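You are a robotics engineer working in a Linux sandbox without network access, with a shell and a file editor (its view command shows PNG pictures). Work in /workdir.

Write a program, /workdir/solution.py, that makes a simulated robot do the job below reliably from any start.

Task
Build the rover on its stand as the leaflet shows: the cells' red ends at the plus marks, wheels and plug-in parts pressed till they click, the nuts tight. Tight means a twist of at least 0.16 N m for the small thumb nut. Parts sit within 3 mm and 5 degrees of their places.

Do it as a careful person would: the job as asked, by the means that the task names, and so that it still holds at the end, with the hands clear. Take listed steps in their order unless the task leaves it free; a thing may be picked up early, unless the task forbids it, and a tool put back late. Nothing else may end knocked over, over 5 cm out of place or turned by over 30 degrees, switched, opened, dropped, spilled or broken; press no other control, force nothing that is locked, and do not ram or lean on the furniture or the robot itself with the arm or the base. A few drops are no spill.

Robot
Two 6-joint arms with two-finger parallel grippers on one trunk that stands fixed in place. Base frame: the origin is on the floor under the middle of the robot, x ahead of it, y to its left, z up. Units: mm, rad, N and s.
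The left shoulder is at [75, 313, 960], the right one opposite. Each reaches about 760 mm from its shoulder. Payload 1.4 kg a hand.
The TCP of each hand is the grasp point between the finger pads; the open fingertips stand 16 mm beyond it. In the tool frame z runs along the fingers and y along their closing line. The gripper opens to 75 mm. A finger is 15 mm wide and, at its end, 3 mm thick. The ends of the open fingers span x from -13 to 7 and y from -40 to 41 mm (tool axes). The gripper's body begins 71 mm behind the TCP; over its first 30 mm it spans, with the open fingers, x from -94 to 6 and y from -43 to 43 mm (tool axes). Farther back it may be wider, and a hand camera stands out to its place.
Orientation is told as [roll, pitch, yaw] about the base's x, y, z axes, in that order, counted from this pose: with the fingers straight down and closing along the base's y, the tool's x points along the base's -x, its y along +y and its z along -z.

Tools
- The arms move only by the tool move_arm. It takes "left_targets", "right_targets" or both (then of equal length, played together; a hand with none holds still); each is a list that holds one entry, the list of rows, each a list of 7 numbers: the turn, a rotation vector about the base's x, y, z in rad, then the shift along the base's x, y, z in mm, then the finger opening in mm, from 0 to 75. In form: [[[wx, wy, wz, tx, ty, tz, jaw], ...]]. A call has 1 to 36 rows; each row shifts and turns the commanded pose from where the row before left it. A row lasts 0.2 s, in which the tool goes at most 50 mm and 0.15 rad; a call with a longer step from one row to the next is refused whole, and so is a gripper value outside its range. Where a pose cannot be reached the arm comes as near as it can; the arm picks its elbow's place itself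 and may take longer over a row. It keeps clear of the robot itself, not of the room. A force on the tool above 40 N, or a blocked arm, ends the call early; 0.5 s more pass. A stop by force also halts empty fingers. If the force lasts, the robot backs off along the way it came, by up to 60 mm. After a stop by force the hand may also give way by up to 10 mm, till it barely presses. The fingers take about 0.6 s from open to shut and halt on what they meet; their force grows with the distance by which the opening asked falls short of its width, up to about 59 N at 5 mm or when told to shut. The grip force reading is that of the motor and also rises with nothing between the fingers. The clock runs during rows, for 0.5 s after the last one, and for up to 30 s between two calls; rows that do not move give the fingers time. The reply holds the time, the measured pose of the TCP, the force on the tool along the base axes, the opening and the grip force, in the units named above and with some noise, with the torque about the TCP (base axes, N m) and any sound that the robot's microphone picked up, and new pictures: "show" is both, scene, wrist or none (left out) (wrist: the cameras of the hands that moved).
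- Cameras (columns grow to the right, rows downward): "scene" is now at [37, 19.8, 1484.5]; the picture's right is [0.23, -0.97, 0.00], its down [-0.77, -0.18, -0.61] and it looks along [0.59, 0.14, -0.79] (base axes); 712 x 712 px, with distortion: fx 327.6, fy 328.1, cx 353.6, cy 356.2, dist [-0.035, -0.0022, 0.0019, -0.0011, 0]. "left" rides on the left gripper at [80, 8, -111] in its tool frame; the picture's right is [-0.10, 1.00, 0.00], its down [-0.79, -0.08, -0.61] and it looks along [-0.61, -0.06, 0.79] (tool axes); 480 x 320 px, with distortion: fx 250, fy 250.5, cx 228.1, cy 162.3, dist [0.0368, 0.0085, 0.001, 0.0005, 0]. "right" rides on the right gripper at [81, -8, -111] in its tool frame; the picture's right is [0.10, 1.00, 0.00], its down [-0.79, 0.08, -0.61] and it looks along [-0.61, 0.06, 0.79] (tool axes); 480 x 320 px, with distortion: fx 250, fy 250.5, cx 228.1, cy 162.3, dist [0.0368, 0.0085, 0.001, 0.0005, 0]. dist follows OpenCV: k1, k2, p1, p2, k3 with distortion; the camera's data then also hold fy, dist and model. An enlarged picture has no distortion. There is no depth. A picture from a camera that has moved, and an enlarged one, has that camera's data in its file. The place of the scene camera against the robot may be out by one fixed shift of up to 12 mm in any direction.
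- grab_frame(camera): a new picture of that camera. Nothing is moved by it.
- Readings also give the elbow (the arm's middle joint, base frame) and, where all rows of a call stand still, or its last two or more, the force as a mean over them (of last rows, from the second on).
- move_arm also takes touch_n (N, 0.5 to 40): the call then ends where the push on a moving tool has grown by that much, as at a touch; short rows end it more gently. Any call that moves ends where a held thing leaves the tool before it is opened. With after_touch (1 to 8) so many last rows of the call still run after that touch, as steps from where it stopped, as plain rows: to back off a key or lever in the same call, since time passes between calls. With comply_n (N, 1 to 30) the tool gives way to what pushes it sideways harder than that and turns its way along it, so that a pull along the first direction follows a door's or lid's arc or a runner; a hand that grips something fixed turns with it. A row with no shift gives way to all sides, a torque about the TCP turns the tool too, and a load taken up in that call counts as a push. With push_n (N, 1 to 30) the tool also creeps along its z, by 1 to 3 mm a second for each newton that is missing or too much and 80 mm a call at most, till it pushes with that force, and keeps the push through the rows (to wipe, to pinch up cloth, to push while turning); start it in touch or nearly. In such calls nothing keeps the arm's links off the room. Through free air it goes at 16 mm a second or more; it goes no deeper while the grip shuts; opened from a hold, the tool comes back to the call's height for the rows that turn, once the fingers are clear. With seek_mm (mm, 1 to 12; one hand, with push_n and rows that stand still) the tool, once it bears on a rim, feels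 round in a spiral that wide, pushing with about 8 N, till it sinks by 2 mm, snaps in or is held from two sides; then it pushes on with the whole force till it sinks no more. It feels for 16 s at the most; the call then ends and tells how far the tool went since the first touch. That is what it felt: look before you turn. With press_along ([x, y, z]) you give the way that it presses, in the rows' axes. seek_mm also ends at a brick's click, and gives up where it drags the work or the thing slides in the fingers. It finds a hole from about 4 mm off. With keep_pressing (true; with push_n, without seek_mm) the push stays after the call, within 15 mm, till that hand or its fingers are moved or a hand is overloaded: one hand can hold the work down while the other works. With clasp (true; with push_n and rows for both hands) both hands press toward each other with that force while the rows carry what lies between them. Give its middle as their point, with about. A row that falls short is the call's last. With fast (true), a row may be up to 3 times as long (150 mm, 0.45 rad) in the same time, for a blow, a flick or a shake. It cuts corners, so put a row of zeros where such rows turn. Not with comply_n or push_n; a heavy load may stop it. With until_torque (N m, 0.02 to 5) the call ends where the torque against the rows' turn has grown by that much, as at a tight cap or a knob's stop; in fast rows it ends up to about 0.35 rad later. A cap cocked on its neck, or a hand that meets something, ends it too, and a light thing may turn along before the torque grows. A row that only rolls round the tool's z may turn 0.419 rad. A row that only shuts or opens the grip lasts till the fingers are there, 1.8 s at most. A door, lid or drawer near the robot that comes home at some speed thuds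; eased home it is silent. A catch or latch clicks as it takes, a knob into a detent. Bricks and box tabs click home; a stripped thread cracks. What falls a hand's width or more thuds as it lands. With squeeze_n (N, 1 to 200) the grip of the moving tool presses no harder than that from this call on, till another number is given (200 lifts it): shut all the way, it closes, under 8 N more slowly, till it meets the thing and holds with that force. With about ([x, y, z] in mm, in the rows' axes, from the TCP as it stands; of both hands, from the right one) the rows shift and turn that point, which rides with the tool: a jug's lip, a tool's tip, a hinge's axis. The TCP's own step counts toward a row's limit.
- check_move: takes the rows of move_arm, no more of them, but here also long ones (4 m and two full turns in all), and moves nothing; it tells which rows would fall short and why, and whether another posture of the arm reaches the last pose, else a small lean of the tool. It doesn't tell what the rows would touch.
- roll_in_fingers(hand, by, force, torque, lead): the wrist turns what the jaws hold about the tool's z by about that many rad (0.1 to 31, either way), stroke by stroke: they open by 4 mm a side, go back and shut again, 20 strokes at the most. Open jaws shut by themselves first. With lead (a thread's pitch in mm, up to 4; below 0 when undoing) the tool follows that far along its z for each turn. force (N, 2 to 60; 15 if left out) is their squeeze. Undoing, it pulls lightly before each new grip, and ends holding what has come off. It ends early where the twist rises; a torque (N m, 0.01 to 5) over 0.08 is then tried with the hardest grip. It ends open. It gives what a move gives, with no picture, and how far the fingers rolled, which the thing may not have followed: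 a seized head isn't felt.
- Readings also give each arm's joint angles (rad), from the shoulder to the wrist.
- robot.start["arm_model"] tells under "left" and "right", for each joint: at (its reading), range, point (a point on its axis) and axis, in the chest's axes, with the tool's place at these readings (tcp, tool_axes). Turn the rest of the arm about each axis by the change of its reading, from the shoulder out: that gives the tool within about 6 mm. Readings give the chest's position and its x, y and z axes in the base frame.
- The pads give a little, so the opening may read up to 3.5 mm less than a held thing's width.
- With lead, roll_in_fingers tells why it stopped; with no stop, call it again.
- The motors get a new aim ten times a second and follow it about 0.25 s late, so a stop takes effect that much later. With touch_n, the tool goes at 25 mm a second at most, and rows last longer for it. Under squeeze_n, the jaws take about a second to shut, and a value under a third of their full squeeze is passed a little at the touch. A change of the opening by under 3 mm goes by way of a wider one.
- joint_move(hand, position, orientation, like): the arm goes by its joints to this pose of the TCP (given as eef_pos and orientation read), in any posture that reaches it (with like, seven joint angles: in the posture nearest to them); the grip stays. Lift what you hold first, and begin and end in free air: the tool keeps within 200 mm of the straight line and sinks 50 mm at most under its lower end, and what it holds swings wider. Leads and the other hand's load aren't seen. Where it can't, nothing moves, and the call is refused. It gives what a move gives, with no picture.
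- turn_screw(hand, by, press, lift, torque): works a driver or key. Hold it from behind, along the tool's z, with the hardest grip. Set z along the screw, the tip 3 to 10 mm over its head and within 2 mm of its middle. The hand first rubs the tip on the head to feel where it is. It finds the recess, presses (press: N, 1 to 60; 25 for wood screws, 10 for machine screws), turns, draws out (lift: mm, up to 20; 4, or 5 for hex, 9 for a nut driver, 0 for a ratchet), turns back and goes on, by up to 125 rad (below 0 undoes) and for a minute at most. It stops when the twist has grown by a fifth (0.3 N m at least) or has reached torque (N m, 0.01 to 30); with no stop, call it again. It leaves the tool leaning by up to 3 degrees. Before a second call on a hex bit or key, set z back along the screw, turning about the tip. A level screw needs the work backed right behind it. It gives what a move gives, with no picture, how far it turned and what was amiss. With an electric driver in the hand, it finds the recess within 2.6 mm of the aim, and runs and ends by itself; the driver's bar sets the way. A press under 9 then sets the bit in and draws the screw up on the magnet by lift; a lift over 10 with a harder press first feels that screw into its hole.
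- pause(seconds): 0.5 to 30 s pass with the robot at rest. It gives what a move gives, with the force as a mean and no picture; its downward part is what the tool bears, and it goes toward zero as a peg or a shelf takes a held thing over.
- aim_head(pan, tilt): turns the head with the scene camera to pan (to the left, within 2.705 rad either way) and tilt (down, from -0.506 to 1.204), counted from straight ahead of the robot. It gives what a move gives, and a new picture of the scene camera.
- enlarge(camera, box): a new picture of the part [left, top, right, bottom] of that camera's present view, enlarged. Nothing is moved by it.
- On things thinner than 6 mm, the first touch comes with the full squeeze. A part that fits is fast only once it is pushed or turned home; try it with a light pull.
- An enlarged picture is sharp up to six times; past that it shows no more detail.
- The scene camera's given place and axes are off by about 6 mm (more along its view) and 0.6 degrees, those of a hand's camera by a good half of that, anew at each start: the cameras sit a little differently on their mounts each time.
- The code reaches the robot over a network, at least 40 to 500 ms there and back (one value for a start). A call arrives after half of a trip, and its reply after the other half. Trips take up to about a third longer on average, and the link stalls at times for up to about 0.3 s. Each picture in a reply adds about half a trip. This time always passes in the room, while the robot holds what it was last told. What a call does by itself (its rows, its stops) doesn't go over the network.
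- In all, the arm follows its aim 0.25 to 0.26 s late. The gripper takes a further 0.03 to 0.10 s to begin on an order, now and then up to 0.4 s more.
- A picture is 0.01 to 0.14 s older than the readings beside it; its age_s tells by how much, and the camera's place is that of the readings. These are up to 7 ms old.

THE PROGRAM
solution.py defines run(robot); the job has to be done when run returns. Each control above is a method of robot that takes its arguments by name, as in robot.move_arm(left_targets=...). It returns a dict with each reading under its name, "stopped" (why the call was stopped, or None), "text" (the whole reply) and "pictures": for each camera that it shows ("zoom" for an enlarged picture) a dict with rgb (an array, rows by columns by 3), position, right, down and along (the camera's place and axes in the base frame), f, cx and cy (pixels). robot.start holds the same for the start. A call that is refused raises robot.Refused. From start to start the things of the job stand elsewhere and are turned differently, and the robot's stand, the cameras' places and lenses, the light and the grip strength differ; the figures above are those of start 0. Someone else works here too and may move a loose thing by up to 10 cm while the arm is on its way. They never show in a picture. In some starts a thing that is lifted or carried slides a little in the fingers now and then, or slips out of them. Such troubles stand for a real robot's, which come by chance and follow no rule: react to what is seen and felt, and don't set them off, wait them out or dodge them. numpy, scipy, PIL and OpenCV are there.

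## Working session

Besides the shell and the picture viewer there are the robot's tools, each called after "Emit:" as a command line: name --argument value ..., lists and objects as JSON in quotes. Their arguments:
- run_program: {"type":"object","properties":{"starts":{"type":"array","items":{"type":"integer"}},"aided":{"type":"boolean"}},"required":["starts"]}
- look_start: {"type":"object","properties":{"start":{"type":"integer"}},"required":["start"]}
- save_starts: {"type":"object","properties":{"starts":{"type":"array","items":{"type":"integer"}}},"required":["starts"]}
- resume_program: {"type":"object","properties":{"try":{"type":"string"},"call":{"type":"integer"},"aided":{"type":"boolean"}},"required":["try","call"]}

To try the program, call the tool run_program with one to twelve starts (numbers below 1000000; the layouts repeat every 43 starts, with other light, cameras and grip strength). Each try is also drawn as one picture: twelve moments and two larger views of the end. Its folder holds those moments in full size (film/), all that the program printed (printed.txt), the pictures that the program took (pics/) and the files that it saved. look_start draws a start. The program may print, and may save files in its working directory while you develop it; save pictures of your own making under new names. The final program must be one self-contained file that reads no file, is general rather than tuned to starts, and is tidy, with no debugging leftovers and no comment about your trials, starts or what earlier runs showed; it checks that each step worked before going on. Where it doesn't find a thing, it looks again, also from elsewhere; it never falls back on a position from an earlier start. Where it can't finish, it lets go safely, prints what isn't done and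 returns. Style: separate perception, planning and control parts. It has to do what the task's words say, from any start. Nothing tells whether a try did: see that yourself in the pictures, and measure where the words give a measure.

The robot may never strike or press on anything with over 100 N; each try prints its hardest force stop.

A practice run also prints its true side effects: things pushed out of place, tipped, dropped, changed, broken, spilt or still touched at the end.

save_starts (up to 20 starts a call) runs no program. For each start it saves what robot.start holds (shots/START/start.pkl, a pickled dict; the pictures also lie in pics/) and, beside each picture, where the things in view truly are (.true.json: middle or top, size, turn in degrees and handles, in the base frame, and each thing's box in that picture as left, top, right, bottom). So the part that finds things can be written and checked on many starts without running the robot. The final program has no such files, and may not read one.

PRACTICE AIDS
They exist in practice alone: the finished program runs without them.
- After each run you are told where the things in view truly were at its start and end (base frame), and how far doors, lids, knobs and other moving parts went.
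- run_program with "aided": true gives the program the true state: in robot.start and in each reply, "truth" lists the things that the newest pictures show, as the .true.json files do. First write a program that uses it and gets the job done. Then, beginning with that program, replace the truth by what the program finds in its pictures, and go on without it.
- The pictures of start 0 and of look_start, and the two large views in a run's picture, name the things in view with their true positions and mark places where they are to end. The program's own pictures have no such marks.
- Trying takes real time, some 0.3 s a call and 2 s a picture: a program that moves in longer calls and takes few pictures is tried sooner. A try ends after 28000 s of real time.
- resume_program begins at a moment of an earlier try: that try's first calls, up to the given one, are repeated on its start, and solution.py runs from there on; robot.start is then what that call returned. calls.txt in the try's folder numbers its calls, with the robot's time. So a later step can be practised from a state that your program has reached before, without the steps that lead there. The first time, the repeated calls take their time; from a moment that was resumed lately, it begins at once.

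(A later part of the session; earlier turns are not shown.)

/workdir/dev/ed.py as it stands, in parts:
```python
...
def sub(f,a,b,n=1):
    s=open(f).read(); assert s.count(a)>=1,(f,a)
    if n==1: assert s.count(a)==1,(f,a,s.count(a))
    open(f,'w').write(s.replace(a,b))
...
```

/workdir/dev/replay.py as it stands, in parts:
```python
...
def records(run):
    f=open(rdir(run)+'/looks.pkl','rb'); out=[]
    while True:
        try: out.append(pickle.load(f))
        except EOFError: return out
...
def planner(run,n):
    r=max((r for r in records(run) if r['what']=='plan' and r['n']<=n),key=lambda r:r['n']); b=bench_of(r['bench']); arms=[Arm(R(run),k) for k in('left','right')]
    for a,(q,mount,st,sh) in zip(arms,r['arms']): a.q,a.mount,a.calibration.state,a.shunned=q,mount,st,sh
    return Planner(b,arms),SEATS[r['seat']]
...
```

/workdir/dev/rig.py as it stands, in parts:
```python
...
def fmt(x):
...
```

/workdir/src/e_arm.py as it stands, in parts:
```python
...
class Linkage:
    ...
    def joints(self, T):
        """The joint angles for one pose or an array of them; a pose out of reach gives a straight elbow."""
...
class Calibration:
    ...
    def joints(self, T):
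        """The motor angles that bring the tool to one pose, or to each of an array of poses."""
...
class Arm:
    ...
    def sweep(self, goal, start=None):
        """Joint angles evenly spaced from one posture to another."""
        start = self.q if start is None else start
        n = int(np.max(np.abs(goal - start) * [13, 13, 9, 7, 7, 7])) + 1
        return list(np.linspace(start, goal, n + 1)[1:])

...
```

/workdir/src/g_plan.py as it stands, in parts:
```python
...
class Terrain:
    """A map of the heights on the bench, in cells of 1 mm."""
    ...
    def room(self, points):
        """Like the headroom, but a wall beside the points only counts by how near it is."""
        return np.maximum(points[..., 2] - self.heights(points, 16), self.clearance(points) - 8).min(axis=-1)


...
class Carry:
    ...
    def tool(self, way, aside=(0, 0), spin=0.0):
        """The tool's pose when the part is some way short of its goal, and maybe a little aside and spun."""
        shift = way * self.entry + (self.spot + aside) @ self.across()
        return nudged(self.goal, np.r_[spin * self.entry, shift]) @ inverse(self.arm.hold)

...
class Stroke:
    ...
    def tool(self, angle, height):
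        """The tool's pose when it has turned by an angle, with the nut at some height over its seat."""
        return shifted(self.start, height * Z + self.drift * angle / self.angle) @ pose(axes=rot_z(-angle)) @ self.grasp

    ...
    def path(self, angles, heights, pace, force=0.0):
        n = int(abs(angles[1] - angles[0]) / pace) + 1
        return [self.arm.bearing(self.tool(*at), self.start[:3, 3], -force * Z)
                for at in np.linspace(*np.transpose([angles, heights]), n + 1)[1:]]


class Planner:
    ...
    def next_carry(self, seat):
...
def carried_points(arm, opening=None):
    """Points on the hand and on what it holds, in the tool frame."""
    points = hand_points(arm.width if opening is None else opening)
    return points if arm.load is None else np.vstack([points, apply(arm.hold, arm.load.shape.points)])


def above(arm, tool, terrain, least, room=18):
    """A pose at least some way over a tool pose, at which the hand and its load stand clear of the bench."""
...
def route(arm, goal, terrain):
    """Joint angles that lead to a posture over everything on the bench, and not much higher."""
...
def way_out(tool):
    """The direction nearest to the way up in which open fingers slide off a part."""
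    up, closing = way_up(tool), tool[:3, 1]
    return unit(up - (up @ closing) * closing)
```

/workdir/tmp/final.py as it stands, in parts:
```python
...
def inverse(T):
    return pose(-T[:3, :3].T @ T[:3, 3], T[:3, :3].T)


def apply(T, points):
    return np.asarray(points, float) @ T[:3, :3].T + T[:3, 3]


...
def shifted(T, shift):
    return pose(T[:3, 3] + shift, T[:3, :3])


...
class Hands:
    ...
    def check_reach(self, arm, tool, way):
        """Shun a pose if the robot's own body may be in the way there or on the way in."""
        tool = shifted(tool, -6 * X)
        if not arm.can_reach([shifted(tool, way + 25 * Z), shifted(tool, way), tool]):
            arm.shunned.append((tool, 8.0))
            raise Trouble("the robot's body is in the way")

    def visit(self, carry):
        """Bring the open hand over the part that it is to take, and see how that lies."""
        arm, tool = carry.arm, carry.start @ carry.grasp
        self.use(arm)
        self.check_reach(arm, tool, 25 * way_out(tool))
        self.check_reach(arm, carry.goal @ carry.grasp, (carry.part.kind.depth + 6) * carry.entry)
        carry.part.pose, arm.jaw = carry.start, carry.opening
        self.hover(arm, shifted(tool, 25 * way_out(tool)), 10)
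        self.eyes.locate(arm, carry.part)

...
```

```bash
cd /workdir && cat > tmp/e12.py <<'EOF'
import sys; sys.path.insert(0,'dev')
from ed import *
sub(H,'''        tool = shifted(tool, -6 * X)
''','')
sub(H,"self.check_reach(arm, tool, 25 * way_out(tool))","self.check_reach(arm, shifted(tool, -4 * X), 25 * way_out(tool))")
sub(H,"self.check_reach(arm, carry.goal @ carry.grasp, (carry","self.check_reach(arm, shifted(carry.goal @ carry.grasp, -7 * X), (carry")
EOF
python3 tmp/e12.py; cat > tmp/t_rt.py <<'EOF'
import sys; sys.path[:0]=['/workdir/dev','/workdir/src']
from replay import *
import g_plan
for run,n in (('24/28',404),('24/140',364)):
    recs=records(run); r=[r for r in recs if r['what']=='look' and r['n']<=n][-1]; P,seat=planner(run,n); c=P.next_carry(seat); arm=P.arms[r['arm']=='right']; print(fmt(c))
    arm.q=r['q']; arm.width=12; arm.jaw=0; arm.load=c.part; arm.hold=inverse(c.grasp)
    T=Terrain(P.bench,[c.part]); t=c.start@c.grasp; t=above(arm,shifted(t,20*Z),T,0); arm.q=arm.calibration.joints(t)
    g=above(arm,c.tool(c.part.kind.depth+6) if c.seat else c.tool(10),T,5); goal=arm.calibration.joints(g)
    print(arm.q,goal,t[:3,3],g[:3,3]); pts=carried_points(arm)
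    for lift,fold in ((0,0),(0.17,0.03),(0.4,0.25),(0.6,0.5)):
        up=np.array([0,-lift,fold,0,0,0]); cs=[arm.q,arm.q+up,goal+up,goal]; path=[q for a,b in zip(cs,cs[1:]) for q in arm.sweep(b,a)]
        print(lift,[int(T.room(apply(arm.calibration.tool(q),pts))) for q in [arm.q]+path])
    try: route(arm,goal,T); print('ok')
    except Trouble as e: print(e)
EOF
python3 tmp/t_rt.py; dev/p.sh 24 140 345 395 150 | grep -av "look [lr]"
```

```text
left cost 0.0 w13 +12 +14 (7, 0, 59, 0.32) (7, 0, 59, 0.32) from [467. 349. 771.]
[-0.27  0.79  1.37  1.09  1.45  1.11] [0.32 0.35 1.95 0.88 1.42 1.7 ] [467.06 350.37 835.18] [356.83 125.57 869.  ]
0 [0, 0, -6, -5, -3, 0, 76, 13, 18, 18, 18]
0.17 [0, 0, 0, 0, 0, 0, 0, 118, 128, 64, 67, 66, 50, 34, 18]
0.4 [0, 0, 83, 91, 106, 121, 134, 144, 138, 146, 146, 134, 143, 115, 112, 105, 98, 50, 40, 30, 18]
0.6 [0, 66, 73, 87, 100, 112, 129, 130, 138, 145, 132, 130, 126, 127, 122, 116, 115, 116, 116, 89, 85, 81, 51, 27, 18]
ok
left cost 9.6 w13 +12 +12 (7, 0, 45, 0.3) (7, 2, 45, 0.32) from [545. 364. 748.] -> [451. 283. 758.]
[-0.12  1.06  0.98  0.94  1.51 -0.13] [ 0.11  0.63  1.78  0.58  1.47 -0.78] [547.96 364.23 789.61] [452.69 280.01 790.48]
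0 [18, 18, -134, -168, -3, 0, 0, 12, 15, 18, 18]
0.17 [18, 41, 64, 98, -56, -108, -3, 0, 0, 71, 68, 73, 55, 36, 18]
0.4 [18, 38, 58, 78, 97, 115, 133, 122, 122, 120, 114, 109, 108, 96, 85, 74, 63, 50, 38, 33, 18]
0.6 [18, 37, 56, 74, 83, 99, 114, 130, 143, 138, 137, 131, 124, 116, 100, 91, 90, 77, 72, 64, 55, 45, 34, 23, 18]
no free way is found for the arm
346 left <0.5 0.1 0.0 | -0.3 -0.2 0.2> 0.88 156
346 === left spacer OK t 435 cpu 40 real 636
346 carry right spacer left cost 0.0 w13 +12 +14 (0, 0, 52, 0.22) (0, 0, 52, 0.32) from [550. 376. 755.]
351 locate spacer <117.1 -20.9 -118.5 | -5.1 -11.4 -7.9> True [0.44 0.57 0.71 0.69 0.66 0.71] 186
351 carry right spacer left cost 9.6 w13 +12 +12 (7, 0, 45, 0.29) (7, 2, 45, 0.32) from [545. 364. 748.] -> [451. 283. 758.]
356 locate spacer <0.0 0.4 -0.2 | -0.5 -2.5 0.1> True [0.89] 148
359 locate spacer <0.0 0.4 0.0 | -0.2 -0.5 0.1> True [0.94] 192
361 down <-0.1 0.2 -0.0 | 0.8 0.3 -0.7>
362 shut 11.10 12.60 <-0.1 0.2 -0.0 | 0.4 0.3 -2.0> <-0.1 0.0 -0.0 | -0.4 0.1 -1.3>
364 grasped <0.0 0.2 0.0 | -0.3 0.1 0.2> 0.87 123
365 lifted 2.86
365 !! right spacer: no free way is found for the arm
   [369 move_arm {'touch_n': 5}] stopped in row 3 (left hand): touch
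381 found spacer [524.0 364.9 757.6] 0.01 True 1.08
381 carry right spacer left cost 4.7 w13 +12 +8 (37, 2, 15, 0.32) (52, 0, 74, 0.16) from [524. 365. 758.]
386 locate spacer <-101.5 2.9 0.2 | 13.9 -3.5 -8.1> False [0.72 0.75 0.72 0.33 0.95 0.29] 96
386 carry right spacer left cost 10.0 w13 +12 +12 (11, 2, 41, 0.32) (7, 2, 45, 0.32) from [538. 361. 750.] -> [281.  33. 748.]
392 locate spacer <-5.6 -119.4 130.5 | -14.3 3.4 7.9> True [0.57 0.60 0.89 0.88 0.74 0.61] 235
392 carry right spacer left cost 4.4 w13 +12 +8 (36, 2, 15, 0.32) (52, 0, 74, 0.16) from [524. 365. 758.]
```

```bash
cd /workdir && ls && wc -l src/*.py && grep -n "^def \|^class " src/g_plan.py
```

```text
dev
pics
runs
shots
solution.py
src
start0
tmp
   155 src/a_geometry.py
   232 src/b_models.py
   335 src/c_vision.py
   466 src/d_bench.py
   296 src/e_arm.py
   252 src/f_eyes.py
   516 src/g_plan.py
   528 src/h_work.py
  2780 total
8:def lattice(corners, pace):
16:def block_skin(x0, x1, y0, y1, z0, z1, pace):
23:def hand_skin():
34:def hand_points(opening):
39:class Terrain:
92:class Grasps:
105:def keeps_off(kind, points):
112:def grasps_of(kind):
131:def posture_costs(arm, tools, entry=Z, fine=False):
155:def crowding(tools, openings, terrain):
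169:def snagging(tools, widths, terrain):
175:class Stance:
207:def cheapest(stances):
218:class Carry:
266:class Stroke:
303:class Planner:
466:def parking(arm):
470:def carried_points(arm, opening=None):
476:def above(arm, tool, terrain, least, room=18):
485:def route(arm, goal, terrain):
508:def way_up(tool):
513:def way_out(tool):
```

```bash
cd /workdir && cat tmp/t_rt.py && cat dev/ed.py && cat dev/use.sh && cat dev/build.py
```

```text
import sys; sys.path[:0]=['/workdir/dev','/workdir/src']
from replay import *
import g_plan
for run,n in (('24/28',404),('24/140',364)):
    recs=records(run); r=[r for r in recs if r['what']=='look' and r['n']<=n][-1]; P,seat=planner(run,n); c=P.next_carry(seat); arm=P.arms[r['arm']=='right']; print(fmt(c))
    arm.q=r['q']; arm.width=12; arm.jaw=0; arm.load=c.part; arm.hold=inverse(c.grasp)
    T=Terrain(P.bench,[c.part]); t=c.start@c.grasp; t=above(arm,shifted(t,20*Z),T,0); arm.q=arm.calibration.joints(t)
    g=above(arm,c.tool(c.part.kind.depth+6) if c.seat else c.tool(10),T,5); goal=arm.calibration.joints(g)
    print(arm.q,goal,t[:3,3],g[:3,3]); pts=carried_points(arm)
    for lift,fold in ((0,0),(0.17,0.03),(0.4,0.25),(0.6,0.5)):
        up=np.array([0,-lift,fold,0,0,0]); cs=[arm.q,arm.q+up,goal+up,goal]; path=[q for a,b in zip(cs,cs[1:]) for q in arm.sweep(b,a)]
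        print(lift,[int(T.room(apply(arm.calibration.tool(q),pts))) for q in [arm.q]+path])
    try: route(arm,goal,T); print('ok')
    except Trouble as e: print(e)
B,C,D,E,F,G,H=[f'/workdir/src/{n}.py' for n in('b_models','c_vision','d_bench','e_arm','f_eyes','g_plan','h_work')]
def sub(f,a,b,n=1):
    s=open(f).read(); assert s.count(a)>=1,(f,a)
    if n==1: assert s.count(a)==1,(f,a,s.count(a))
    open(f,'w').write(s.replace(a,b))
def cut(f,a,b,new=''):
    s=open(f).read(); i=s.index(a); j=s.index(b,i); open(f,'w').write(s[:i]+new+s[j:])
#!/bin/bash
# usage: use.sh 'python expression in s giving the steps' [real seconds]
cat > /workdir/solution.py <<EOT
import os; os.environ['OMP_NUM_THREADS']=os.environ['OPENBLAS_NUM_THREADS']='1'
import sys; sys.path[:0]=['/workdir/dev','/workdir/src']
import rig
def run(robot):
    s=int(os.getcwd().split('start')[-1].split('/')[0].split('_')[0])
    rig.drive(robot,$1,${2:-1e9})
EOT
"""Join src/*.py into one file without the note lines."""
import glob,re,sys
parts=[]
for f in sorted(glob.glob('/workdir/src/[a-h]_*.py')):
    s=open(f).read()
    s=re.sub(r'^from [a-h]_\w+ import \*\n+','',s)
    s=re.sub(r'^ *note\(.*\)\n','',s,flags=re.M)
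    parts.append(s.strip('\n'))
head=open('/workdir/src/head.txt').read()
open(sys.argv[1] if len(sys.argv)>1 else '/workdir/tmp/final.py','w').write(head+'\n'+'\n\n\n'.join(parts)+'\n')
```

```bash
cd /workdir && sed -n 460,516p src/g_plan.py && python3 tmp/t_rt.py
```

```text
    def scan_places(self, near):
        """Places whose surroundings cover the bench, beginning near some place; they are others each time."""
        middle = np.r_[self.bench.chassis.pose[:2, 3] + next(self.scan_shifts), self.bench.level]
        return sorted((middle + (x, y, 0) for x in (-90, 90) for y in (-400, -200, 0, 200, 400)), key=lambda p: length((p - near)[:2]))


def parking(arm):
    return arm.linkage.joints(pose((230, -480 * arm.linkage.sign, 1020), rot_y(np.pi)))


def carried_points(arm, opening=None):
    """Points on the hand and on what it holds, in the tool frame."""
    points = hand_points(arm.width if opening is None else opening)
    return points if arm.load is None else np.vstack([points, apply(arm.hold, arm.load.shape.points)])


def above(arm, tool, terrain, least, room=18):
    """A pose at least some way over a tool pose, at which the hand and its load stand clear of the bench."""
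    for rise in np.arange(least, least + 100, 4):
        lifted = shifted(tool, rise * Z)
        if terrain.headroom(apply(lifted, carried_points(arm))) > room:
            return lifted
    return shifted(tool, (least + 30) * Z)


def route(arm, goal, terrain):
    """Joint angles that lead to a posture over everything on the bench, and not much higher."""
    points, rated = carried_points(arm, max(arm.width, arm.jaw)), []
    ups = [np.array([0, -lift, fold, 0, 0, 0])
           for lift, fold in ((0, 0), (0.05, 0), (0.1, 0), (0.17, 0.03), (0.26, 0.08), (0.4, 0.25), (0.6, 0.5))]
    for first, last in sorted((pair for pair in np.ndindex(len(ups), len(ups)) if np.ptp(pair) < 3), key=sum):
        corners = [arm.q] + [arm.q + ups[first]] * (first > 0) + [goal + ups[last]] * (last > 0) + [goal]
        path = [q for start, end in zip(corners, corners[1:]) for q in arm.sweep(end, start)]
        tools = np.array([arm.calibration.tool(q) for q in [arm.q] + path])
        tools = np.concatenate([np.linspace(a, b, 4, endpoint=False) for a, b in zip(tools, tools[1:])] + [tools[-1:]])
        room = terrain.room(points @ np.swapaxes(tools[:, :3, :3], 1, 2) + tools[:, None, :3, 3])
        way = np.r_[0, np.cumsum(np.linalg.norm(np.diff(tools[:, :3, 3], axis=0), axis=1))]
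        wanted = np.minimum(np.minimum(room[0] + 0.2 * way, room[-1] + 0.2 * (way[-1] - way)) - 4, 30)
        shortfall = np.sum(np.maximum(wanted - room, 0) ** 2)
        rated.append((shortfall + 8 * (first + last), room.min() - min(room[0], room[-1], 8), path))
        if shortfall < 5:
            break
    _, spare, path = min(rated, key=lambda r: r[0] + 1e4 * (r[1] < -4))
    if spare < -4:
        raise Trouble("no free way is found for the arm")
    return path


def way_up(tool):
    """Straight up or, close to the robot's plate, up and away from that."""
    return unit(Z + X * np.clip((PLATE_FRONT + 62 - tool[0, 3]) / 30, 0, 1))


def way_out(tool):
    """The direction nearest to the way up in which open fingers slide off a part."""
    up, closing = way_up(tool), tool[:3, 1]
    return unit(up - (up @ closing) * closing)
left cost 0.0 w13 +12 +14 (7, 0, 59, 0.32) (7, 0, 59, 0.32) from [467. 349. 771.]
[-0.27  0.79  1.37  1.09  1.45  1.11] [0.32 0.35 1.95 0.88 1.42 1.7 ] [467.06 350.37 835.18] [356.83 125.57 869.  ]
0 [0, 0, -6, -5, -3, 0, 76, 13, 18, 18, 18]
0.17 [0, 0, 0, 0, 0, 0, 0, 118, 128, 64, 67, 66, 50, 34, 18]
0.4 [0, 0, 83, 91, 106, 121, 134, 144, 138, 146, 146, 134, 143, 115, 112, 105, 98, 50, 40, 30, 18]
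0.6 [0, 66, 73, 87, 100, 112, 129, 130, 138, 145, 132, 130, 126, 127, 122, 116, 115, 116, 116, 89, 85, 81, 51, 27, 18]
ok
left cost 9.6 w13 +12 +12 (7, 0, 45, 0.3) (7, 2, 45, 0.32) from [545. 364. 748.] -> [451. 283. 758.]
[-0.12  1.06  0.98  0.94  1.51 -0.13] [ 0.11  0.63  1.78  0.58  1.47 -0.78] [547.96 364.23 789.61] [452.69 280.01 790.48]
0 [18, 18, -134, -168, -3, 0, 0, 12, 15, 18, 18]
0.17 [18, 41, 64, 98, -56, -108, -3, 0, 0, 71, 68, 73, 55, 36, 18]
0.4 [18, 38, 58, 78, 97, 115, 133, 122, 122, 120, 114, 109, 108, 96, 85, 74, 63, 50, 38, 33, 18]
0.6 [18, 37, 56, 74, 83, 99, 114, 130, 143, 138, 137, 131, 124, 116, 100, 91, 90, 77, 72, 64, 55, 45, 34, 23, 18]
no free way is found for the arm
```

```bash
cd /workdir && cat src/h_work.py
```

```text
from g_plan import *


# ======================================================================
# Control: taking, placing, pressing and screwing
# ======================================================================

class Hands:
    """Carries out the planner's moves, one arm at a time, and checks each by sight, feel or sound."""

    SQUEEZE, TRIES = 40, 4
    NUT_REST, PITCH = 5.2, 0.8

    def __init__(self, eyes, planner):
        self.eyes, self.planner, self.bench, self.busy = eyes, planner, eyes.bench, None

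    def use(self, arm):
        """Give the bench to one arm, or to none."""
        if self.busy not in (None, arm):
            self.travel(self.busy, parking(self.busy))
        self.busy = arm

    def travel(self, arm, joints):
        arm.move(route(arm, joints, Terrain(self.bench, [arm.load])))

    def hover(self, arm, tool, rise):
        self.travel(arm, arm.calibration.joints(above(arm, tool, Terrain(self.bench, [arm.load]), rise)))

    def withdraw(self, arm):
        """Draw the hand up till it stands clear."""
        out = shifted(arm.pose, 20 * (way_out if arm.load is None else way_up)(arm.pose))
        arm.follow(arm.line(out, 5) + arm.line(above(arm, out, Terrain(self.bench, [arm.load]), 0), 15, out))

    def calibrate(self, arm):
        """Learn where the camera sits on the hand and how the joints err."""
        self.use(arm)
        doubt = spread(0.35, 3)
        for joints, opening in self.planner.practice_postures(arm):
            arm.jaw = opening
            arm.follow(route(arm, joints, Terrain(self.bench)), rest=1)
            if opening > 40:
                doubt = self.eyes.find_mount(arm, doubt)
            self.eyes.look(arm)

    def check_reach(self, arm, tool, way):
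        """Shun a pose if the robot's own body may be in the way there or on the way in."""
        if not arm.can_reach([shifted(tool, way + 25 * Z), shifted(tool, way), tool]):
            arm.shunned.append((tool, 8.0))
            raise Trouble("the robot's body is in the way")

    def visit(self, carry):
        """Bring the open hand over the part that it is to take, and see how that lies."""
        arm, tool = carry.arm, carry.start @ carry.grasp
        self.use(arm)
        self.check_reach(arm, shifted(tool, -4 * X), 25 * way_out(tool))
        self.check_reach(arm, shifted(carry.goal @ carry.grasp, -7 * X), (carry.part.kind.depth + 6) * carry.entry)
        carry.part.pose, arm.jaw = carry.start, carry.opening
        self.hover(arm, shifted(tool, 25 * way_out(tool)), 10)
        self.eyes.locate(arm, carry.part)

    def straddle(self, arm, part, grasp, see):
        """Lower the open fingers round a part; see is the way to look at it from close by."""
        tool = part.pose @ grasp
        out = way_out(tool)
        rise = 4 + np.max((apply(part.pose, part.shape.points) - apply(tool, 16 * Z)) @ out)
        arm.go(shifted(tool, rise * out), 8)
        see(arm, part)
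        if not is_near(part.pose @ grasp, tool, 8, 15):
            raise Trouble(f"the {part.kind.name} has been moved")
        tool = part.pose @ grasp
        arm.settle(shifted(tool, rise * out), out, 1.5)
        arm.go(tool, 4, free=False)
        note("down", difference(arm.pose, tool))
        if not is_near(arm.pose, tool, 5.5, 3):
            arm.shunned.append((tool, 1.0))
            raise Trouble(f"the fingers do not get round the {part.kind.name}")
        arm.take_stock()
        arm.settle(tool, 0 * out, 1.4, 2)

    def take(self, carry):
        arm, part = carry.arm, carry.part
        self.straddle(arm, part, carry.grasp, self.eyes.locate)
        before = arm.pose
        arm.grip(0, self.SQUEEZE, rest=2)
        note("shut", arm.width, carry.width, difference(arm.pose, part.pose @ carry.grasp), difference(arm.pose, before))
        if not -3.5 < arm.width - carry.width < 2.5 or (arm.pose - part.pose @ carry.grasp)[2, 3] > 3.2:
            arm.shunned.append((before, 1.0))
            arm.grip(carry.opening, rest=1)
            part.rough = True
            raise Trouble(f"the fingers have not shut on the {part.kind.name} as they should")
        closing = arm.pose[:3, 1]
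        part.pose = shifted(part.pose, closing * (closing @ (arm.pose @ inverse(carry.grasp) - part.pose)[:3, 3]))
        self.eyes.see_grasped(arm, part)
        if carry.engaged:
            carry.goal = turned_like(part.kind, carry.goal, part.pose)
        else:
            self.lift(carry)

    def lift(self, carry):
        """Lift a part out of its place; if the arm sags too much, the fingers have caught something else along with it."""
        arm, before = carry.arm, carry.arm.pose
        self.withdraw(arm)
        sag = (arm.calibration.tool(arm.target) - arm.pose)[2, 3]
        note("lifted", sag)
        if sag > (25 if carry.part.kind is MOTOR else 17):
            arm.shunned.append((before, 2.0))
            arm.load, carry.part.rough = None, True
            arm.go(before, 3, rest=1, free=False)
            arm.grip(carry.opening, rest=1)
            raise Trouble(f"the {carry.part.kind.name} does not come free")

    def check_load(self, arm):
        if not self.eyes.see_load(arm):
            raise Trouble(f"the {arm.name} hand's camera does not make out the {arm.load.kind.name} or the bench")

    def deliver(self, carry):
        """Bring the held part into its seat; if it is not bound there or does not go in, rest it on the bench."""
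        arm = carry.arm
        if carry.seat:
            if any(self.try_seat(carry, attempt) for attempt in range(self.TRIES)):
                return self.release(carry)
            arm.shunned.append((carry.goal @ carry.grasp, 1.5))
            carry.part.rough = True
        if (carry.seat or not self.planner.adjust(carry)) and not self.planner.set_down(carry):
            raise Trouble(f"no place is found for the {carry.part.kind.name}")
        self.hover(arm, carry.tool(10), 5)
        self.eyes.see_load(arm)
        arm.go(carry.tool(5), 6)
        arm.settle(carry.tool(5), Z, 2)
        arm.go(carry.tool(-3), 2, rest=1, free=False)
        self.release(carry)

    def approach(self, carry):
        """Bring the held part before its seat; tell whether it still sits in the fingers as planned."""
        arm, kind, hold = carry.arm, carry.part.kind, carry.arm.hold
        if not self.planner.adjust(carry):
            return False
        if kind is NUT:
            self.planner.first_turn(carry)
        self.hover(arm, carry.tool(kind.depth + 6), 5)
        self.check_load(arm)
        if not is_near(arm.hold, hold, 3, 4):
            return False
        arm.go(carry.tool(kind.depth + 4), 6)
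        self.check_load(arm)
        arm.settle(carry.tool(kind.depth + 3), carry.entry, 0.7)
        note("ready", difference(arm.pose, carry.tool(kind.depth + 3)))
        return True

    def try_seat(self, carry, attempt):
        """Tell whether the held part has gone into its seat; if not, it is drawn back."""
        arm, kind, entered = carry.arm, carry.part.kind, carry.engaged
        if not (entered or self.approach(carry)):
            return False
        arm.sounds, carry.engaged = [], True
        if kind is NUT:
            if self.start_nut(carry, 2 + 0.6 * attempt):
                return True
        elif entered or self.enter(carry, (1.1 + 0.4 * attempt) * (1.6 if kind is SPACER else 1)):
            if self.press_home(carry) if kind.push else self.slide_home(carry):
                return True
        if carry.way_left() < (8 if kind is NUT else kind.depth - 2) and self.is_fast(carry):
            self.press(carry, kind.push + 2)
            return True
        print(f"The {kind.name} has not gone in.")
        arm.go(carry.tool(kind.depth + 6), 4)
        carry.engaged, carry.spot = False, np.zeros(2)
        self.withdraw(arm)
        return False

    def is_fast(self, carry):
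        """Tell whether the part stands up to a short pull; a longer one would lift the chassis off its stand."""
        arm, way = carry.arm, max(carry.way_left(), 0)
        for pull in (7, 15) if way > 1.5 else (7,):
            arm.go(carry.tool(way + pull), 2, rest=1, free=False)
            if self.eyes.look(arm).sure and carry.way_left() > way + 2:
                return False
        note("FAST", way, carry.way_left())
        return True

    def lean(self, carry, way):
        """Bring the part to some way short of its goal and let it bear lightly on whatever stops it."""
        arm, force = carry.arm, carry.gentle_force()
        arm.move(arm.line(carry.tool(way), 2) + [carry.bearing(way, force * k / 3) for k in (1, 2, 3)], rest=1, free=False)
        note("probe", force, difference(arm.pose, carry.tool(0)), carry.part.kind.depth)

    def feel(self, carry, way, radius):
        """Rub the part round in a spiral while it bears lightly on whatever stops it; the aim allows for where it has strayed."""
        force, twist, middle = carry.gentle_force(), 0.015 * (carry.part.kind is DECK), np.clip(-0.7 * carry.aside(), -2, 2)
        spiral = [carry.bearing(way, force, middle + radius * (k + 4) / 28 * np.array([np.cos(k * np.pi / 4), np.sin(k * np.pi / 4)]),
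                                twist * np.sin(k / 2)) for k in range(25)]
        carry.arm.move(spiral + [carry.bearing(way, force, middle), carry.bearing(way, force)], rest=1, free=False)
        note("felt", difference(carry.arm.pose, carry.tool(0)))

    def enter(self, carry, pace):
        """Set the part down at one spot after another till it sinks into its seat; tell whether to go on with it.

        A short plug may be in without having sunk noticeably, and the module always is, so they are pressed in any case.
        """
        arm, kind = carry.arm, carry.part.kind
        rim = kind.depth
        for count, spot in enumerate(carry.spots(pace)[:1 if kind is MODULE else None]):
            if count:
                arm.go(carry.tool(rim + 3), 3)
                carry.spot = spot
                arm.settle(carry.tool(rim + 3), carry.entry, 0.5)
            self.lean(carry, kind.depth - 2)
            if carry.way_left() > rim - 4.5:
                self.feel(carry, kind.depth - 2, 3.5)
            if carry.way_left() < rim - 4.5:
                return True
            rim = max(rim, min(carry.way_left(), kind.depth + 3))
        return kind.depth < 8 and kind.push > 0

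    def slide_home(self, carry):
        """Lower a part that needs no push; tell whether it is home or will drop the rest of the way."""
        arm = carry.arm
        drop, aside = {SPACER: (10, 5.5), MOTOR: (2.5, 2.5), DECK: (0, 2.5)}[carry.part.kind]
        arm.go(carry.tool(-3), 3, rest=1, free=False)
        for again in (True, False):
            self.eyes.see_load(arm)
            note("seen", difference(arm.pose @ arm.hold, carry.goal))
            if is_near(arm.pose @ arm.hold, carry.tool(np.clip(carry.way_left(), 0, drop)) @ arm.hold, aside, 3.5):
                return True
            if not again or length(carry.aside()) > 7:
                return False
            self.feel(carry, -2, 2)
            arm.go(carry.tool(-2), 3, free=False)

    def press(self, carry, force):
        """Push the part straight toward its seat with some force; tell whether it has clicked."""
        arm, way = carry.arm, max(carry.way_left(), 0)
        rising = [carry.bearing(way * (1 - share), force * share) for share in np.linspace(0.2, 1, 9)]
        arm.follow(rising + rising[-1:] * 3 + [carry.bearing(0, force * share) for share in (0.6, 0.3, 0.1, 0)], free=False)
        note("pushed", force, difference(arm.pose, carry.tool(0)))
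        return [s for s in arm.sounds if s in ("snap", "pop")][-1:] == ["snap"]

    def press_home(self, carry):
        """Press ever harder till the part clicks; if it is all but home, the fingertips may be what holds it up."""
        rises = [1.5, 2.0] if carry.entry[2] > 0.9 else []
        for more in (0, 4, 8, 11):
            if more and carry.way_left() > carry.part.kind.depth - 1:
                break
            if more and rises and carry.way_left() < 4 and length(carry.aside()) < 3:
                self.grip_higher(carry, rises.pop())
            elif more:
                self.feel(carry, carry.way_left() - 2, 3.5)
            if self.press(carry, carry.part.kind.push + more):
                return True
        return False

    def grip_higher(self, carry, rise):
        """Shift the fingers up on a part that stands in its seat."""
        arm, before = carry.arm, carry.arm.pose
        arm.load, hold = None, arm.hold
        arm.grip(carry.release, rest=1)
        arm.settle(shifted(before, (rise + 0.4) * Z), 0 * Z, 0.8, 3)
        arm.grip(0, self.SQUEEZE, rest=2)
        arm.load, arm.hold = carry.part, inverse(shifted(before, Z * (arm.pose - before)[2, 3])) @ before @ hold
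        note("regrip", difference(arm.pose, before), arm.width)

    def start_nut(self, carry, radius):
        """Set the nut on its post and give it a first turn."""
        arm, way, angle = carry.arm, self.NUT_REST - 1, carry.turn
        self.lean(carry, way)
        self.feel(carry, way, radius)
        turns = np.linspace(0, -angle, int(angle / 0.14) + 2)[1:]
        arm.move([carry.bearing(way, carry.gentle_force(), spin=a) for a in turns] + [carry.bearing(way, 0, spin=-angle)], free=False)
        carry.goal = nudged(carry.goal, np.r_[-angle * Z, 0 * Z])
        self.eyes.see_load(arm)
        note("seen", difference(arm.pose @ arm.hold, carry.goal))
        return is_near(spun_like(NUT, arm.pose @ arm.hold, carry.goal), shifted(carry.goal, (self.NUT_REST - 0.6) * Z), 2.2, 6)

    def release(self, carry):
        arm, part = carry.arm, carry.part
        screwed = part.kind is NUT and carry.seat is not None
        part.pose, part.seat, part.level, arm.load = shifted(carry.goal, screwed * self.NUT_REST * Z), carry.seat, True, None
        arm.sounds = []
        arm.grip(carry.release, rest=1)
        self.withdraw(arm)
        seen = self.eyes.see_left(arm, part)
        if part.seat and part.kind is WHEEL and not seen:
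            self.level_wheel(carry)
        if "pop" in arm.sounds or not (seen or screwed or part.seat and part.kind.push):
            part.seat, part.rough, part.level = None, True, False
            raise Trouble(f"the {part.kind.name} has not stayed where it was put")

    def level_wheel(self, carry):
        """Draw a mounted wheel gently outward, so that its motor drops back if it has ridden up in its bay."""
        arm = carry.arm
        arm.go(shifted(carry.tool(0), 30 * Z), 8)
        arm.settle(shifted(carry.tool(0), 30 * Z), Z, 1.5)
        arm.go(carry.tool(0), 4, free=False)
        arm.grip(0, 15, rest=2)
        arm.move([carry.bearing(0, -force) for force in (1, 2, 3, 3, 2, 1, 0)], rest=1, free=False)
        arm.grip(carry.release, rest=1)
        self.withdraw(arm)
        note("levelled", self.eyes.see_left(arm, carry.part))

    def put_back(self, carry):
        """Rest whatever the fingers hold, by feel alone, where it was taken."""
        arm, tool = carry.arm, carry.start @ carry.grasp
        try:
            self.withdraw(arm)
            self.hover(arm, tool, 30)
        except (Trouble, Slip):
            tool = shifted(arm.pose, (self.bench.level - arm.pose[2, 3]) * Z)
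        arm.load = None
        arm.follow(arm.line(shifted(tool, -5 * Z), 4), free=False, touch_n=5)
        arm.grip(arm.width + 10, rest=1)

    def recover(self, carry):
        """Leave the busy hand empty and clear of the bench; a part that may have entered its seat is let go there."""
        arm = self.busy
        if arm is None:
            return
        if arm.load is not None and carry.engaged:
            carry.part.pose = shifted(carry.goal, max(carry.way_left(), 0) * carry.entry)
            carry.part.rough, carry.part.level, arm.load = True, False, None
            arm.grip(carry.release, rest=1)
        elif arm.load is not None:
            part, arm.load = arm.load, None
            arm.grip(0, self.SQUEEZE, rest=3)
            if arm.width > 3:
                arm.load, arm.held_width = part, arm.width
                self.put_back(carry)
            self.bench.lose(part)
        elif arm.jaw == 0 and arm.width > 1:
            arm.grip(arm.width + 9, rest=1)
        if Terrain(self.bench).headroom(apply(arm.pose, carried_points(arm))) < 15:
            self.withdraw(arm)

    def tighten(self, nut):
        """Turn a nut down, stroke by stroke, till it twice stands up to a firm twist."""
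        stroke = self.planner.stroke(nut)
        arm, turned, stops = stroke.arm, 0.0, 0
        note("stroke", arm.name, stroke.cost, np.degrees(stroke.angle), np.degrees(np.arccos(-stroke.tool(0, 0)[2, 2])))
        self.use(arm)
        nut.pose, arm.jaw = shifted(stroke.start, stroke.height(nut) * Z), stroke.OPENING
        self.hover(arm, stroke.tool(0, 25), 0)
        self.eyes.see_nut(arm, nut)
        self.straddle(arm, nut, stroke.grasp, self.eyes.see_nut)
        nearly_down = stroke.height(nut) < 2.5
        for count in itertools.count(1):
            firm = nearly_down or stops > 0 or stroke.height(nut) < 0.4 or turned > 18 * np.pi
            push = 0 if stroke.height(nut) < 3.5 else 1.5 if turned < 4 * np.pi else 4
            angle, stopped = self.turn_nut(stroke, nut, firm, push)
            turned, stops = turned + angle, stops + 1 if stopped else 0
            if stops == 3 or turned > 24 * np.pi:
                break
            if count % 4 == 0:
                self.eyes.see_nut(arm, nut)
            arm.settle(stroke.tool(0, stroke.height(nut)), 0 * Z, 2.5, 2)
        self.withdraw(arm)
        self.eyes.see_nut(arm, nut)
        if stops < 3 or stroke.height(nut) > 1.8:
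            arm.shunned.append((stroke.tool(0, 0), 1.5))
            raise Trouble("the nut has not come down tight")

    def turn_nut(self, stroke, nut, firm, push):
        """One stroke there and back; returns the angle turned and whether the twist has stopped it."""
        arm, height = stroke.arm, stroke.height(nut)
        angle, pace, squeeze, torque = (min(stroke.angle, 1.2), 0.04, 45, 0.3) if firm else (stroke.angle, 0.14, 20, 0.2)
        lower = max(height - self.PITCH * angle / (2 * np.pi), 0)
        path = stroke.path((0, angle), (height, lower), pace, push) + [arm.calibration.joints(stroke.tool(angle, lower))]
        arm.jaw = 0
        stopped = not arm.follow(path, pause=1, free=False, squeeze_n=squeeze, until_torque=torque)
        reached = -difference(arm.pose, stroke.tool(0, height))[2]
        note("turned", firm, arm.width, np.degrees(reached), difference(arm.pose, stroke.tool(reached, lower)), stroke.drift)
        if arm.width < 15:
            self.withdraw(arm)
            arm.grip(stroke.OPENING, rest=1)
            if not self.eyes.see_nut(arm, nut):
                self.bench.lose(nut)
            raise Trouble("the fingers have lost the nut")
        if stopped and "torque" not in arm.halt:
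            arm.shunned.append((stroke.tool(reached, 0), 1.5))
            raise Trouble(f"the hand was stopped at the nut: {arm.halt}")
        if not stopped and not firm:
            stroke.drift[:2] += 0.4 * difference(arm.pose, stroke.tool(reached, lower))[3:5]
        nut.pose, arm.jaw = shifted(stroke.start, (height if stopped else lower) * Z), stroke.OPENING
        arm.move(stroke.path((reached, 0), (stroke.height(nut),) * 2, 0.14), pause=1, squeeze_n=200)
        return reached, stopped


# ======================================================================
# The job
# ======================================================================

class Builder:
    """Goes through the leaflet's steps, and tries again when one has not worked."""

    ATTEMPTS = 18

    def __init__(self, robot):
        self.arms = [Arm(robot, "left"), Arm(robot, "right")]
        for arm in self.arms:
            arm.follow(arm.sweep(parking(arm)))
        self.eyes = Eyes(robot)
        self.bench = self.eyes.bench
        self.planner = Planner(self.bench, self.arms)
        self.hands = Hands(self.eyes, self.planner)
        self.mishaps = (Trouble, Slip, robot.Refused, np.linalg.LinAlgError)
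        self.carry = None

    def prepare(self):
        for arm in reversed(self.arms):
            self.hands.calibrate(arm)
        self.scan(self.bench.chassis.pose[:3, 3] + 100 * X)

    def look_down_on(self, place):
        """Bring a hand's camera over a place; returns its arm, or None if neither gets there."""
        lookout = self.planner.lookout(place)
        if lookout is not None:
            arm, tool = lookout
            self.hands.use(arm)
            arm.jaw = WIDEST_JAW
            with contextlib.suppress(Trouble):
                self.hands.travel(arm, arm.calibration.joints(tool))
                return arm
        return None

    def scan(self, near, kind=None):
        """Look over the bench with the hands' cameras till it lacks no part, or none of one kind."""
        for place in self.planner.scan_places(near):
            if not any(kind in (None, k) for k in self.bench.lacking()):
                return
            arm = self.look_down_on(place)
            if arm is not None:
                self.eyes.scan(arm)

    def find(self, kind):
        """Look for the parts of some kind that have got lost; one at least has to be known."""
        if kind not in self.bench.lacking():
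            return
        near = self.carry.part.middle if self.carry else self.bench.chassis.pose[:3, 3]
        self.bench.suspects = []
        self.hands.use(None)
        self.eyes.review()
        self.scan(near, kind)
        for part in sorted(self.bench.suspects, key=lambda p: -p.merit):
            if part.kind is kind and not self.bench.loose(kind):
                self.bench.parts.append(part)
                with contextlib.suppress(Trouble):
                    self.inspect(part)
        if not self.bench.loose(kind):
            self.bench.refuted = []
            raise Trouble(f"the {kind.name} is nowhere to be seen")

    def inspect(self, part):
        """Look at a loose part from near, as if for the first time."""
        part.rough, arm = True, self.look_down_on(part.middle)
        if arm is None:
            self.bench.lose(part)
        else:
            self.eyes.locate(arm, part)

    def reconsider(self, seat):
        """Look again at the loose parts that belong in a seat or seem to lie in its way; after some looks, seek them anew."""
        place = (self.bench.chassis.pose @ seat.pose)[:3, 3]
        for part in list(self.bench.parts):
            if part.seat is None and (part.kind is seat.kind or part.rough and length(part.middle - place) < 120):
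                part.rough, part.doubts = True, part.doubts + 1
                if part.doubts > 3:
                    self.bench.lose(part)
                else:
                    self.inspect(part)

    def bring(self, seat):
        """Carry a part to a seat, or one stage nearer to it."""
        self.find(seat.kind)
        for part in self.bench.loose(seat.kind):
            if part.rough and part.doubts:
                self.inspect(part)
        try:
            carry = self.carry = self.planner.next_carry(seat)
        except Trouble:
            self.reconsider(seat)
            raise
        note("carry", seat.name, carry)
        self.hands.visit(carry)
        way = self.planner.way_in(carry.part, seat)
        carry.engaged = carry.seat is not None and np.isfinite(way)
        if not seat.kind.push and way < (np.inf if seat.kind is NUT else 2):
            carry.part.seat = seat
        elif self.planner.confirm(carry):
            self.hands.take(carry)
            self.hands.deliver(carry)
        else:
            carry.arm.shunned.append((carry.start @ carry.grasp, 0.4))

    def mount(self, seat):
        """Tell whether a step has been done."""
        for _ in range(self.ATTEMPTS):
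            try:
                if self.bench.mounted(seat) is None:
                    self.bring(seat)
                if self.bench.mounted(seat) is not None:
                    if seat.kind is NUT:
                        self.hands.tighten(self.bench.mounted(seat))
                    return True
            except self.mishaps as mishap:
                print(f"{seat.name}: {mishap}")
                if self.carry:
                    self.carry.shun(0.5)
                with contextlib.suppress(*self.mishaps):
                    self.hands.recover(self.carry)
        return False

    def stand_clear(self):
        for _ in range(3):
            with contextlib.suppress(*self.mishaps):
                self.hands.recover(self.carry)
                return self.hands.use(None)
            self.hands.withdraw(self.hands.busy)


def run(robot):
    left = list(STEPS)
    try:
        builder = Builder(robot)
        builder.prepare()
        while left and builder.mount(left[0]):
            left.pop(0)
        builder.stand_clear()
    except Trouble as trouble:
        print(f"Stopped: {trouble}.")
    print("Not done: " + ", ".join(seat.name for seat in left) + "." if left else "The rover is built.")
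```

```bash
cd /workdir && cat >> tmp/t_rt.py <<'EOF'
    points=carried_points(arm, max(arm.width, arm.jaw))
    ups = [np.array([0, -lift, fold, 0, 0, 0]) for lift, fold in ((0, 0), (0.05, 0), (0.1, 0), (0.17, 0.03), (0.26, 0.08), (0.4, 0.25), (0.6, 0.5))]
    for first,last in ((4,4),(5,5),(6,6),(6,4)):
        corners = [arm.q] + [arm.q + ups[first]] * (first > 0) + [goal + ups[last]] * (last > 0) + [goal]
        path = [q for start, end in zip(corners, corners[1:]) for q in arm.sweep(end, start)]
        tools = np.array([arm.calibration.tool(q) for q in [arm.q] + path])
        tools = np.concatenate([np.linspace(a, b, 4, endpoint=False) for a, b in zip(tools, tools[1:])] + [tools[-1:]])
        room = T.room(points @ np.swapaxes(tools[:, :3, :3], 1, 2) + tools[:, None, :3, 3])
        print(first,last,room.astype(int)[:40])
EOF
python3 tmp/t_rt.py | tail -12; sed -n 39,90p src/g_plan.py
```

```text
0.17 [18, 41, 64, 98, -56, -108, -3, 0, 0, 71, 68, 73, 55, 36, 18]
0.4 [18, 38, 58, 78, 97, 115, 133, 122, 122, 120, 114, 109, 108, 96, 85, 74, 63, 50, 38, 33, 18]
0.6 [18, 37, 56, 74, 83, 99, 114, 130, 143, 138, 137, 131, 124, 116, 100, 91, 90, 77, 72, 64, 55, 45, 34, 23, 18]
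no free way is found for the arm
4 4 [ 18  24  30  36  42  48  55  61  67  73  79  85  91  98 104 110 116   0  -3  -6  -5 -60  -8  -5  -3  -3   0   0   0 110   0 108 108 100  98  97  97  96  95
  94]
5 5 [ 18  23  28  33  38  43  48  53  58  63  68  73  78  83  87  92  97 101 106   0 115 120 124 128 133 132 123 123 122 121 120 120 122 125 123 121 120 117 116
 115]
6 6 [ 18  23  28  32  37  42  47  51  56  61  65  70  74   0  75  79  83  87  91  95  99 103 107 110 114 118 121 126 130 133 136 140 143 142 141 138 138 141 140
 139]
6 4 [ 18  23  28  32  37  42  47  51  56  61  65  70  74   0  75  79  83  87  91  95  99 103 107 110 114 118 121 126 130 133 136 140 143 140 137 139 136 133 128
 123]
class Terrain:
    """A map of the heights on the bench, in cells of 1 mm."""

    GAPS, HALF = (0, 1, 2, 3, 5, 8, 16), np.array([340, 620])

    def __init__(self, bench, without=()):
        self.corner = bench.chassis.pose[:2, 3] - self.HALF
        heights = np.full(2 * self.HALF, bench.level, np.float32)
        for body in bench.bodies([bench.mat, *without]) + bench.obstacles:
            points, planes = apply(body.pose, body.shape.points), body.shape.planes @ inverse(body.pose)
            for (a, b), (c, d) in zip(body.shape.point_ranges, body.shape.face_ranges):
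                self.raise_to(heights, points[a:b], planes[c:d])
        self.maps = {}
        for gap in range(self.GAPS[-1] + 1):
            if gap in self.GAPS:
                self.maps[gap] = heights
            heights = cv2.dilate(heights, cv2.getStructuringElement(cv2.MORPH_RECT if gap % 2 else cv2.MORPH_CROSS, (3, 3)))

    def raise_to(self, heights, points, planes):
        """Raise the map to the upper side of a convex solid."""
        flat = points[:, :2] - self.corner
        low, high = (np.clip(v, 0, heights.shape).astype(int) for v in (flat.min(axis=0), flat.max(axis=0) + 2))
        if np.all(high > low):
            inside = cv2.fillConvexPoly(np.zeros(high - low, np.uint8), cv2.convexHull(np.int32((flat - low)[:, ::-1] * 16)), 1, shift=4)
            x, y = (np.arange(a, b) + c for a, b, c in zip(low, high, self.corner))
            top = np.full(inside.shape, points[:, 2].max())
            for a, b, c, d in planes[planes[:, 2] > 0.2]:
                top = np.minimum(top, -(a * x[:, None] + b * y + d) / c)
            window = heights[low[0]:high[0], low[1]:high[1]]
            np.maximum(window, top, out=window, where=inside > 0, casting="unsafe")

    def heights(self, points, gap):
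        """The greatest heights within a gap round some points."""
        x, y = (np.clip((points[..., k] - self.corner[k] + 0.5).astype(int), 0, 2 * self.HALF[k] - 1) for k in (0, 1))
        return self.maps[gap][x, y]

    def clearance(self, points):
        """How far, up to 8 mm, each point is from the things on the bench."""
        clear = np.full(points.shape[:-1], 8.0)
        near = points[..., 2] < self.heights(points, 8) + 8
        close = points[near]
        clear[near] = np.max([np.minimum(gap, close[:, 2] - self.heights(close, gap)) for gap in self.GAPS[:-1]], axis=0)
        return clear

    def headroom(self, points):
        """How far some points stand above all that is near them."""
        return (points[..., 2] - self.heights(points, 16)).min(axis=-1)

    def room(self, points):
        """Like the headroom, but a wall beside the points only counts by how near it is."""
        return np.maximum(points[..., 2] - self.heights(points, 16), self.clearance(points) - 8).min(axis=-1)
```

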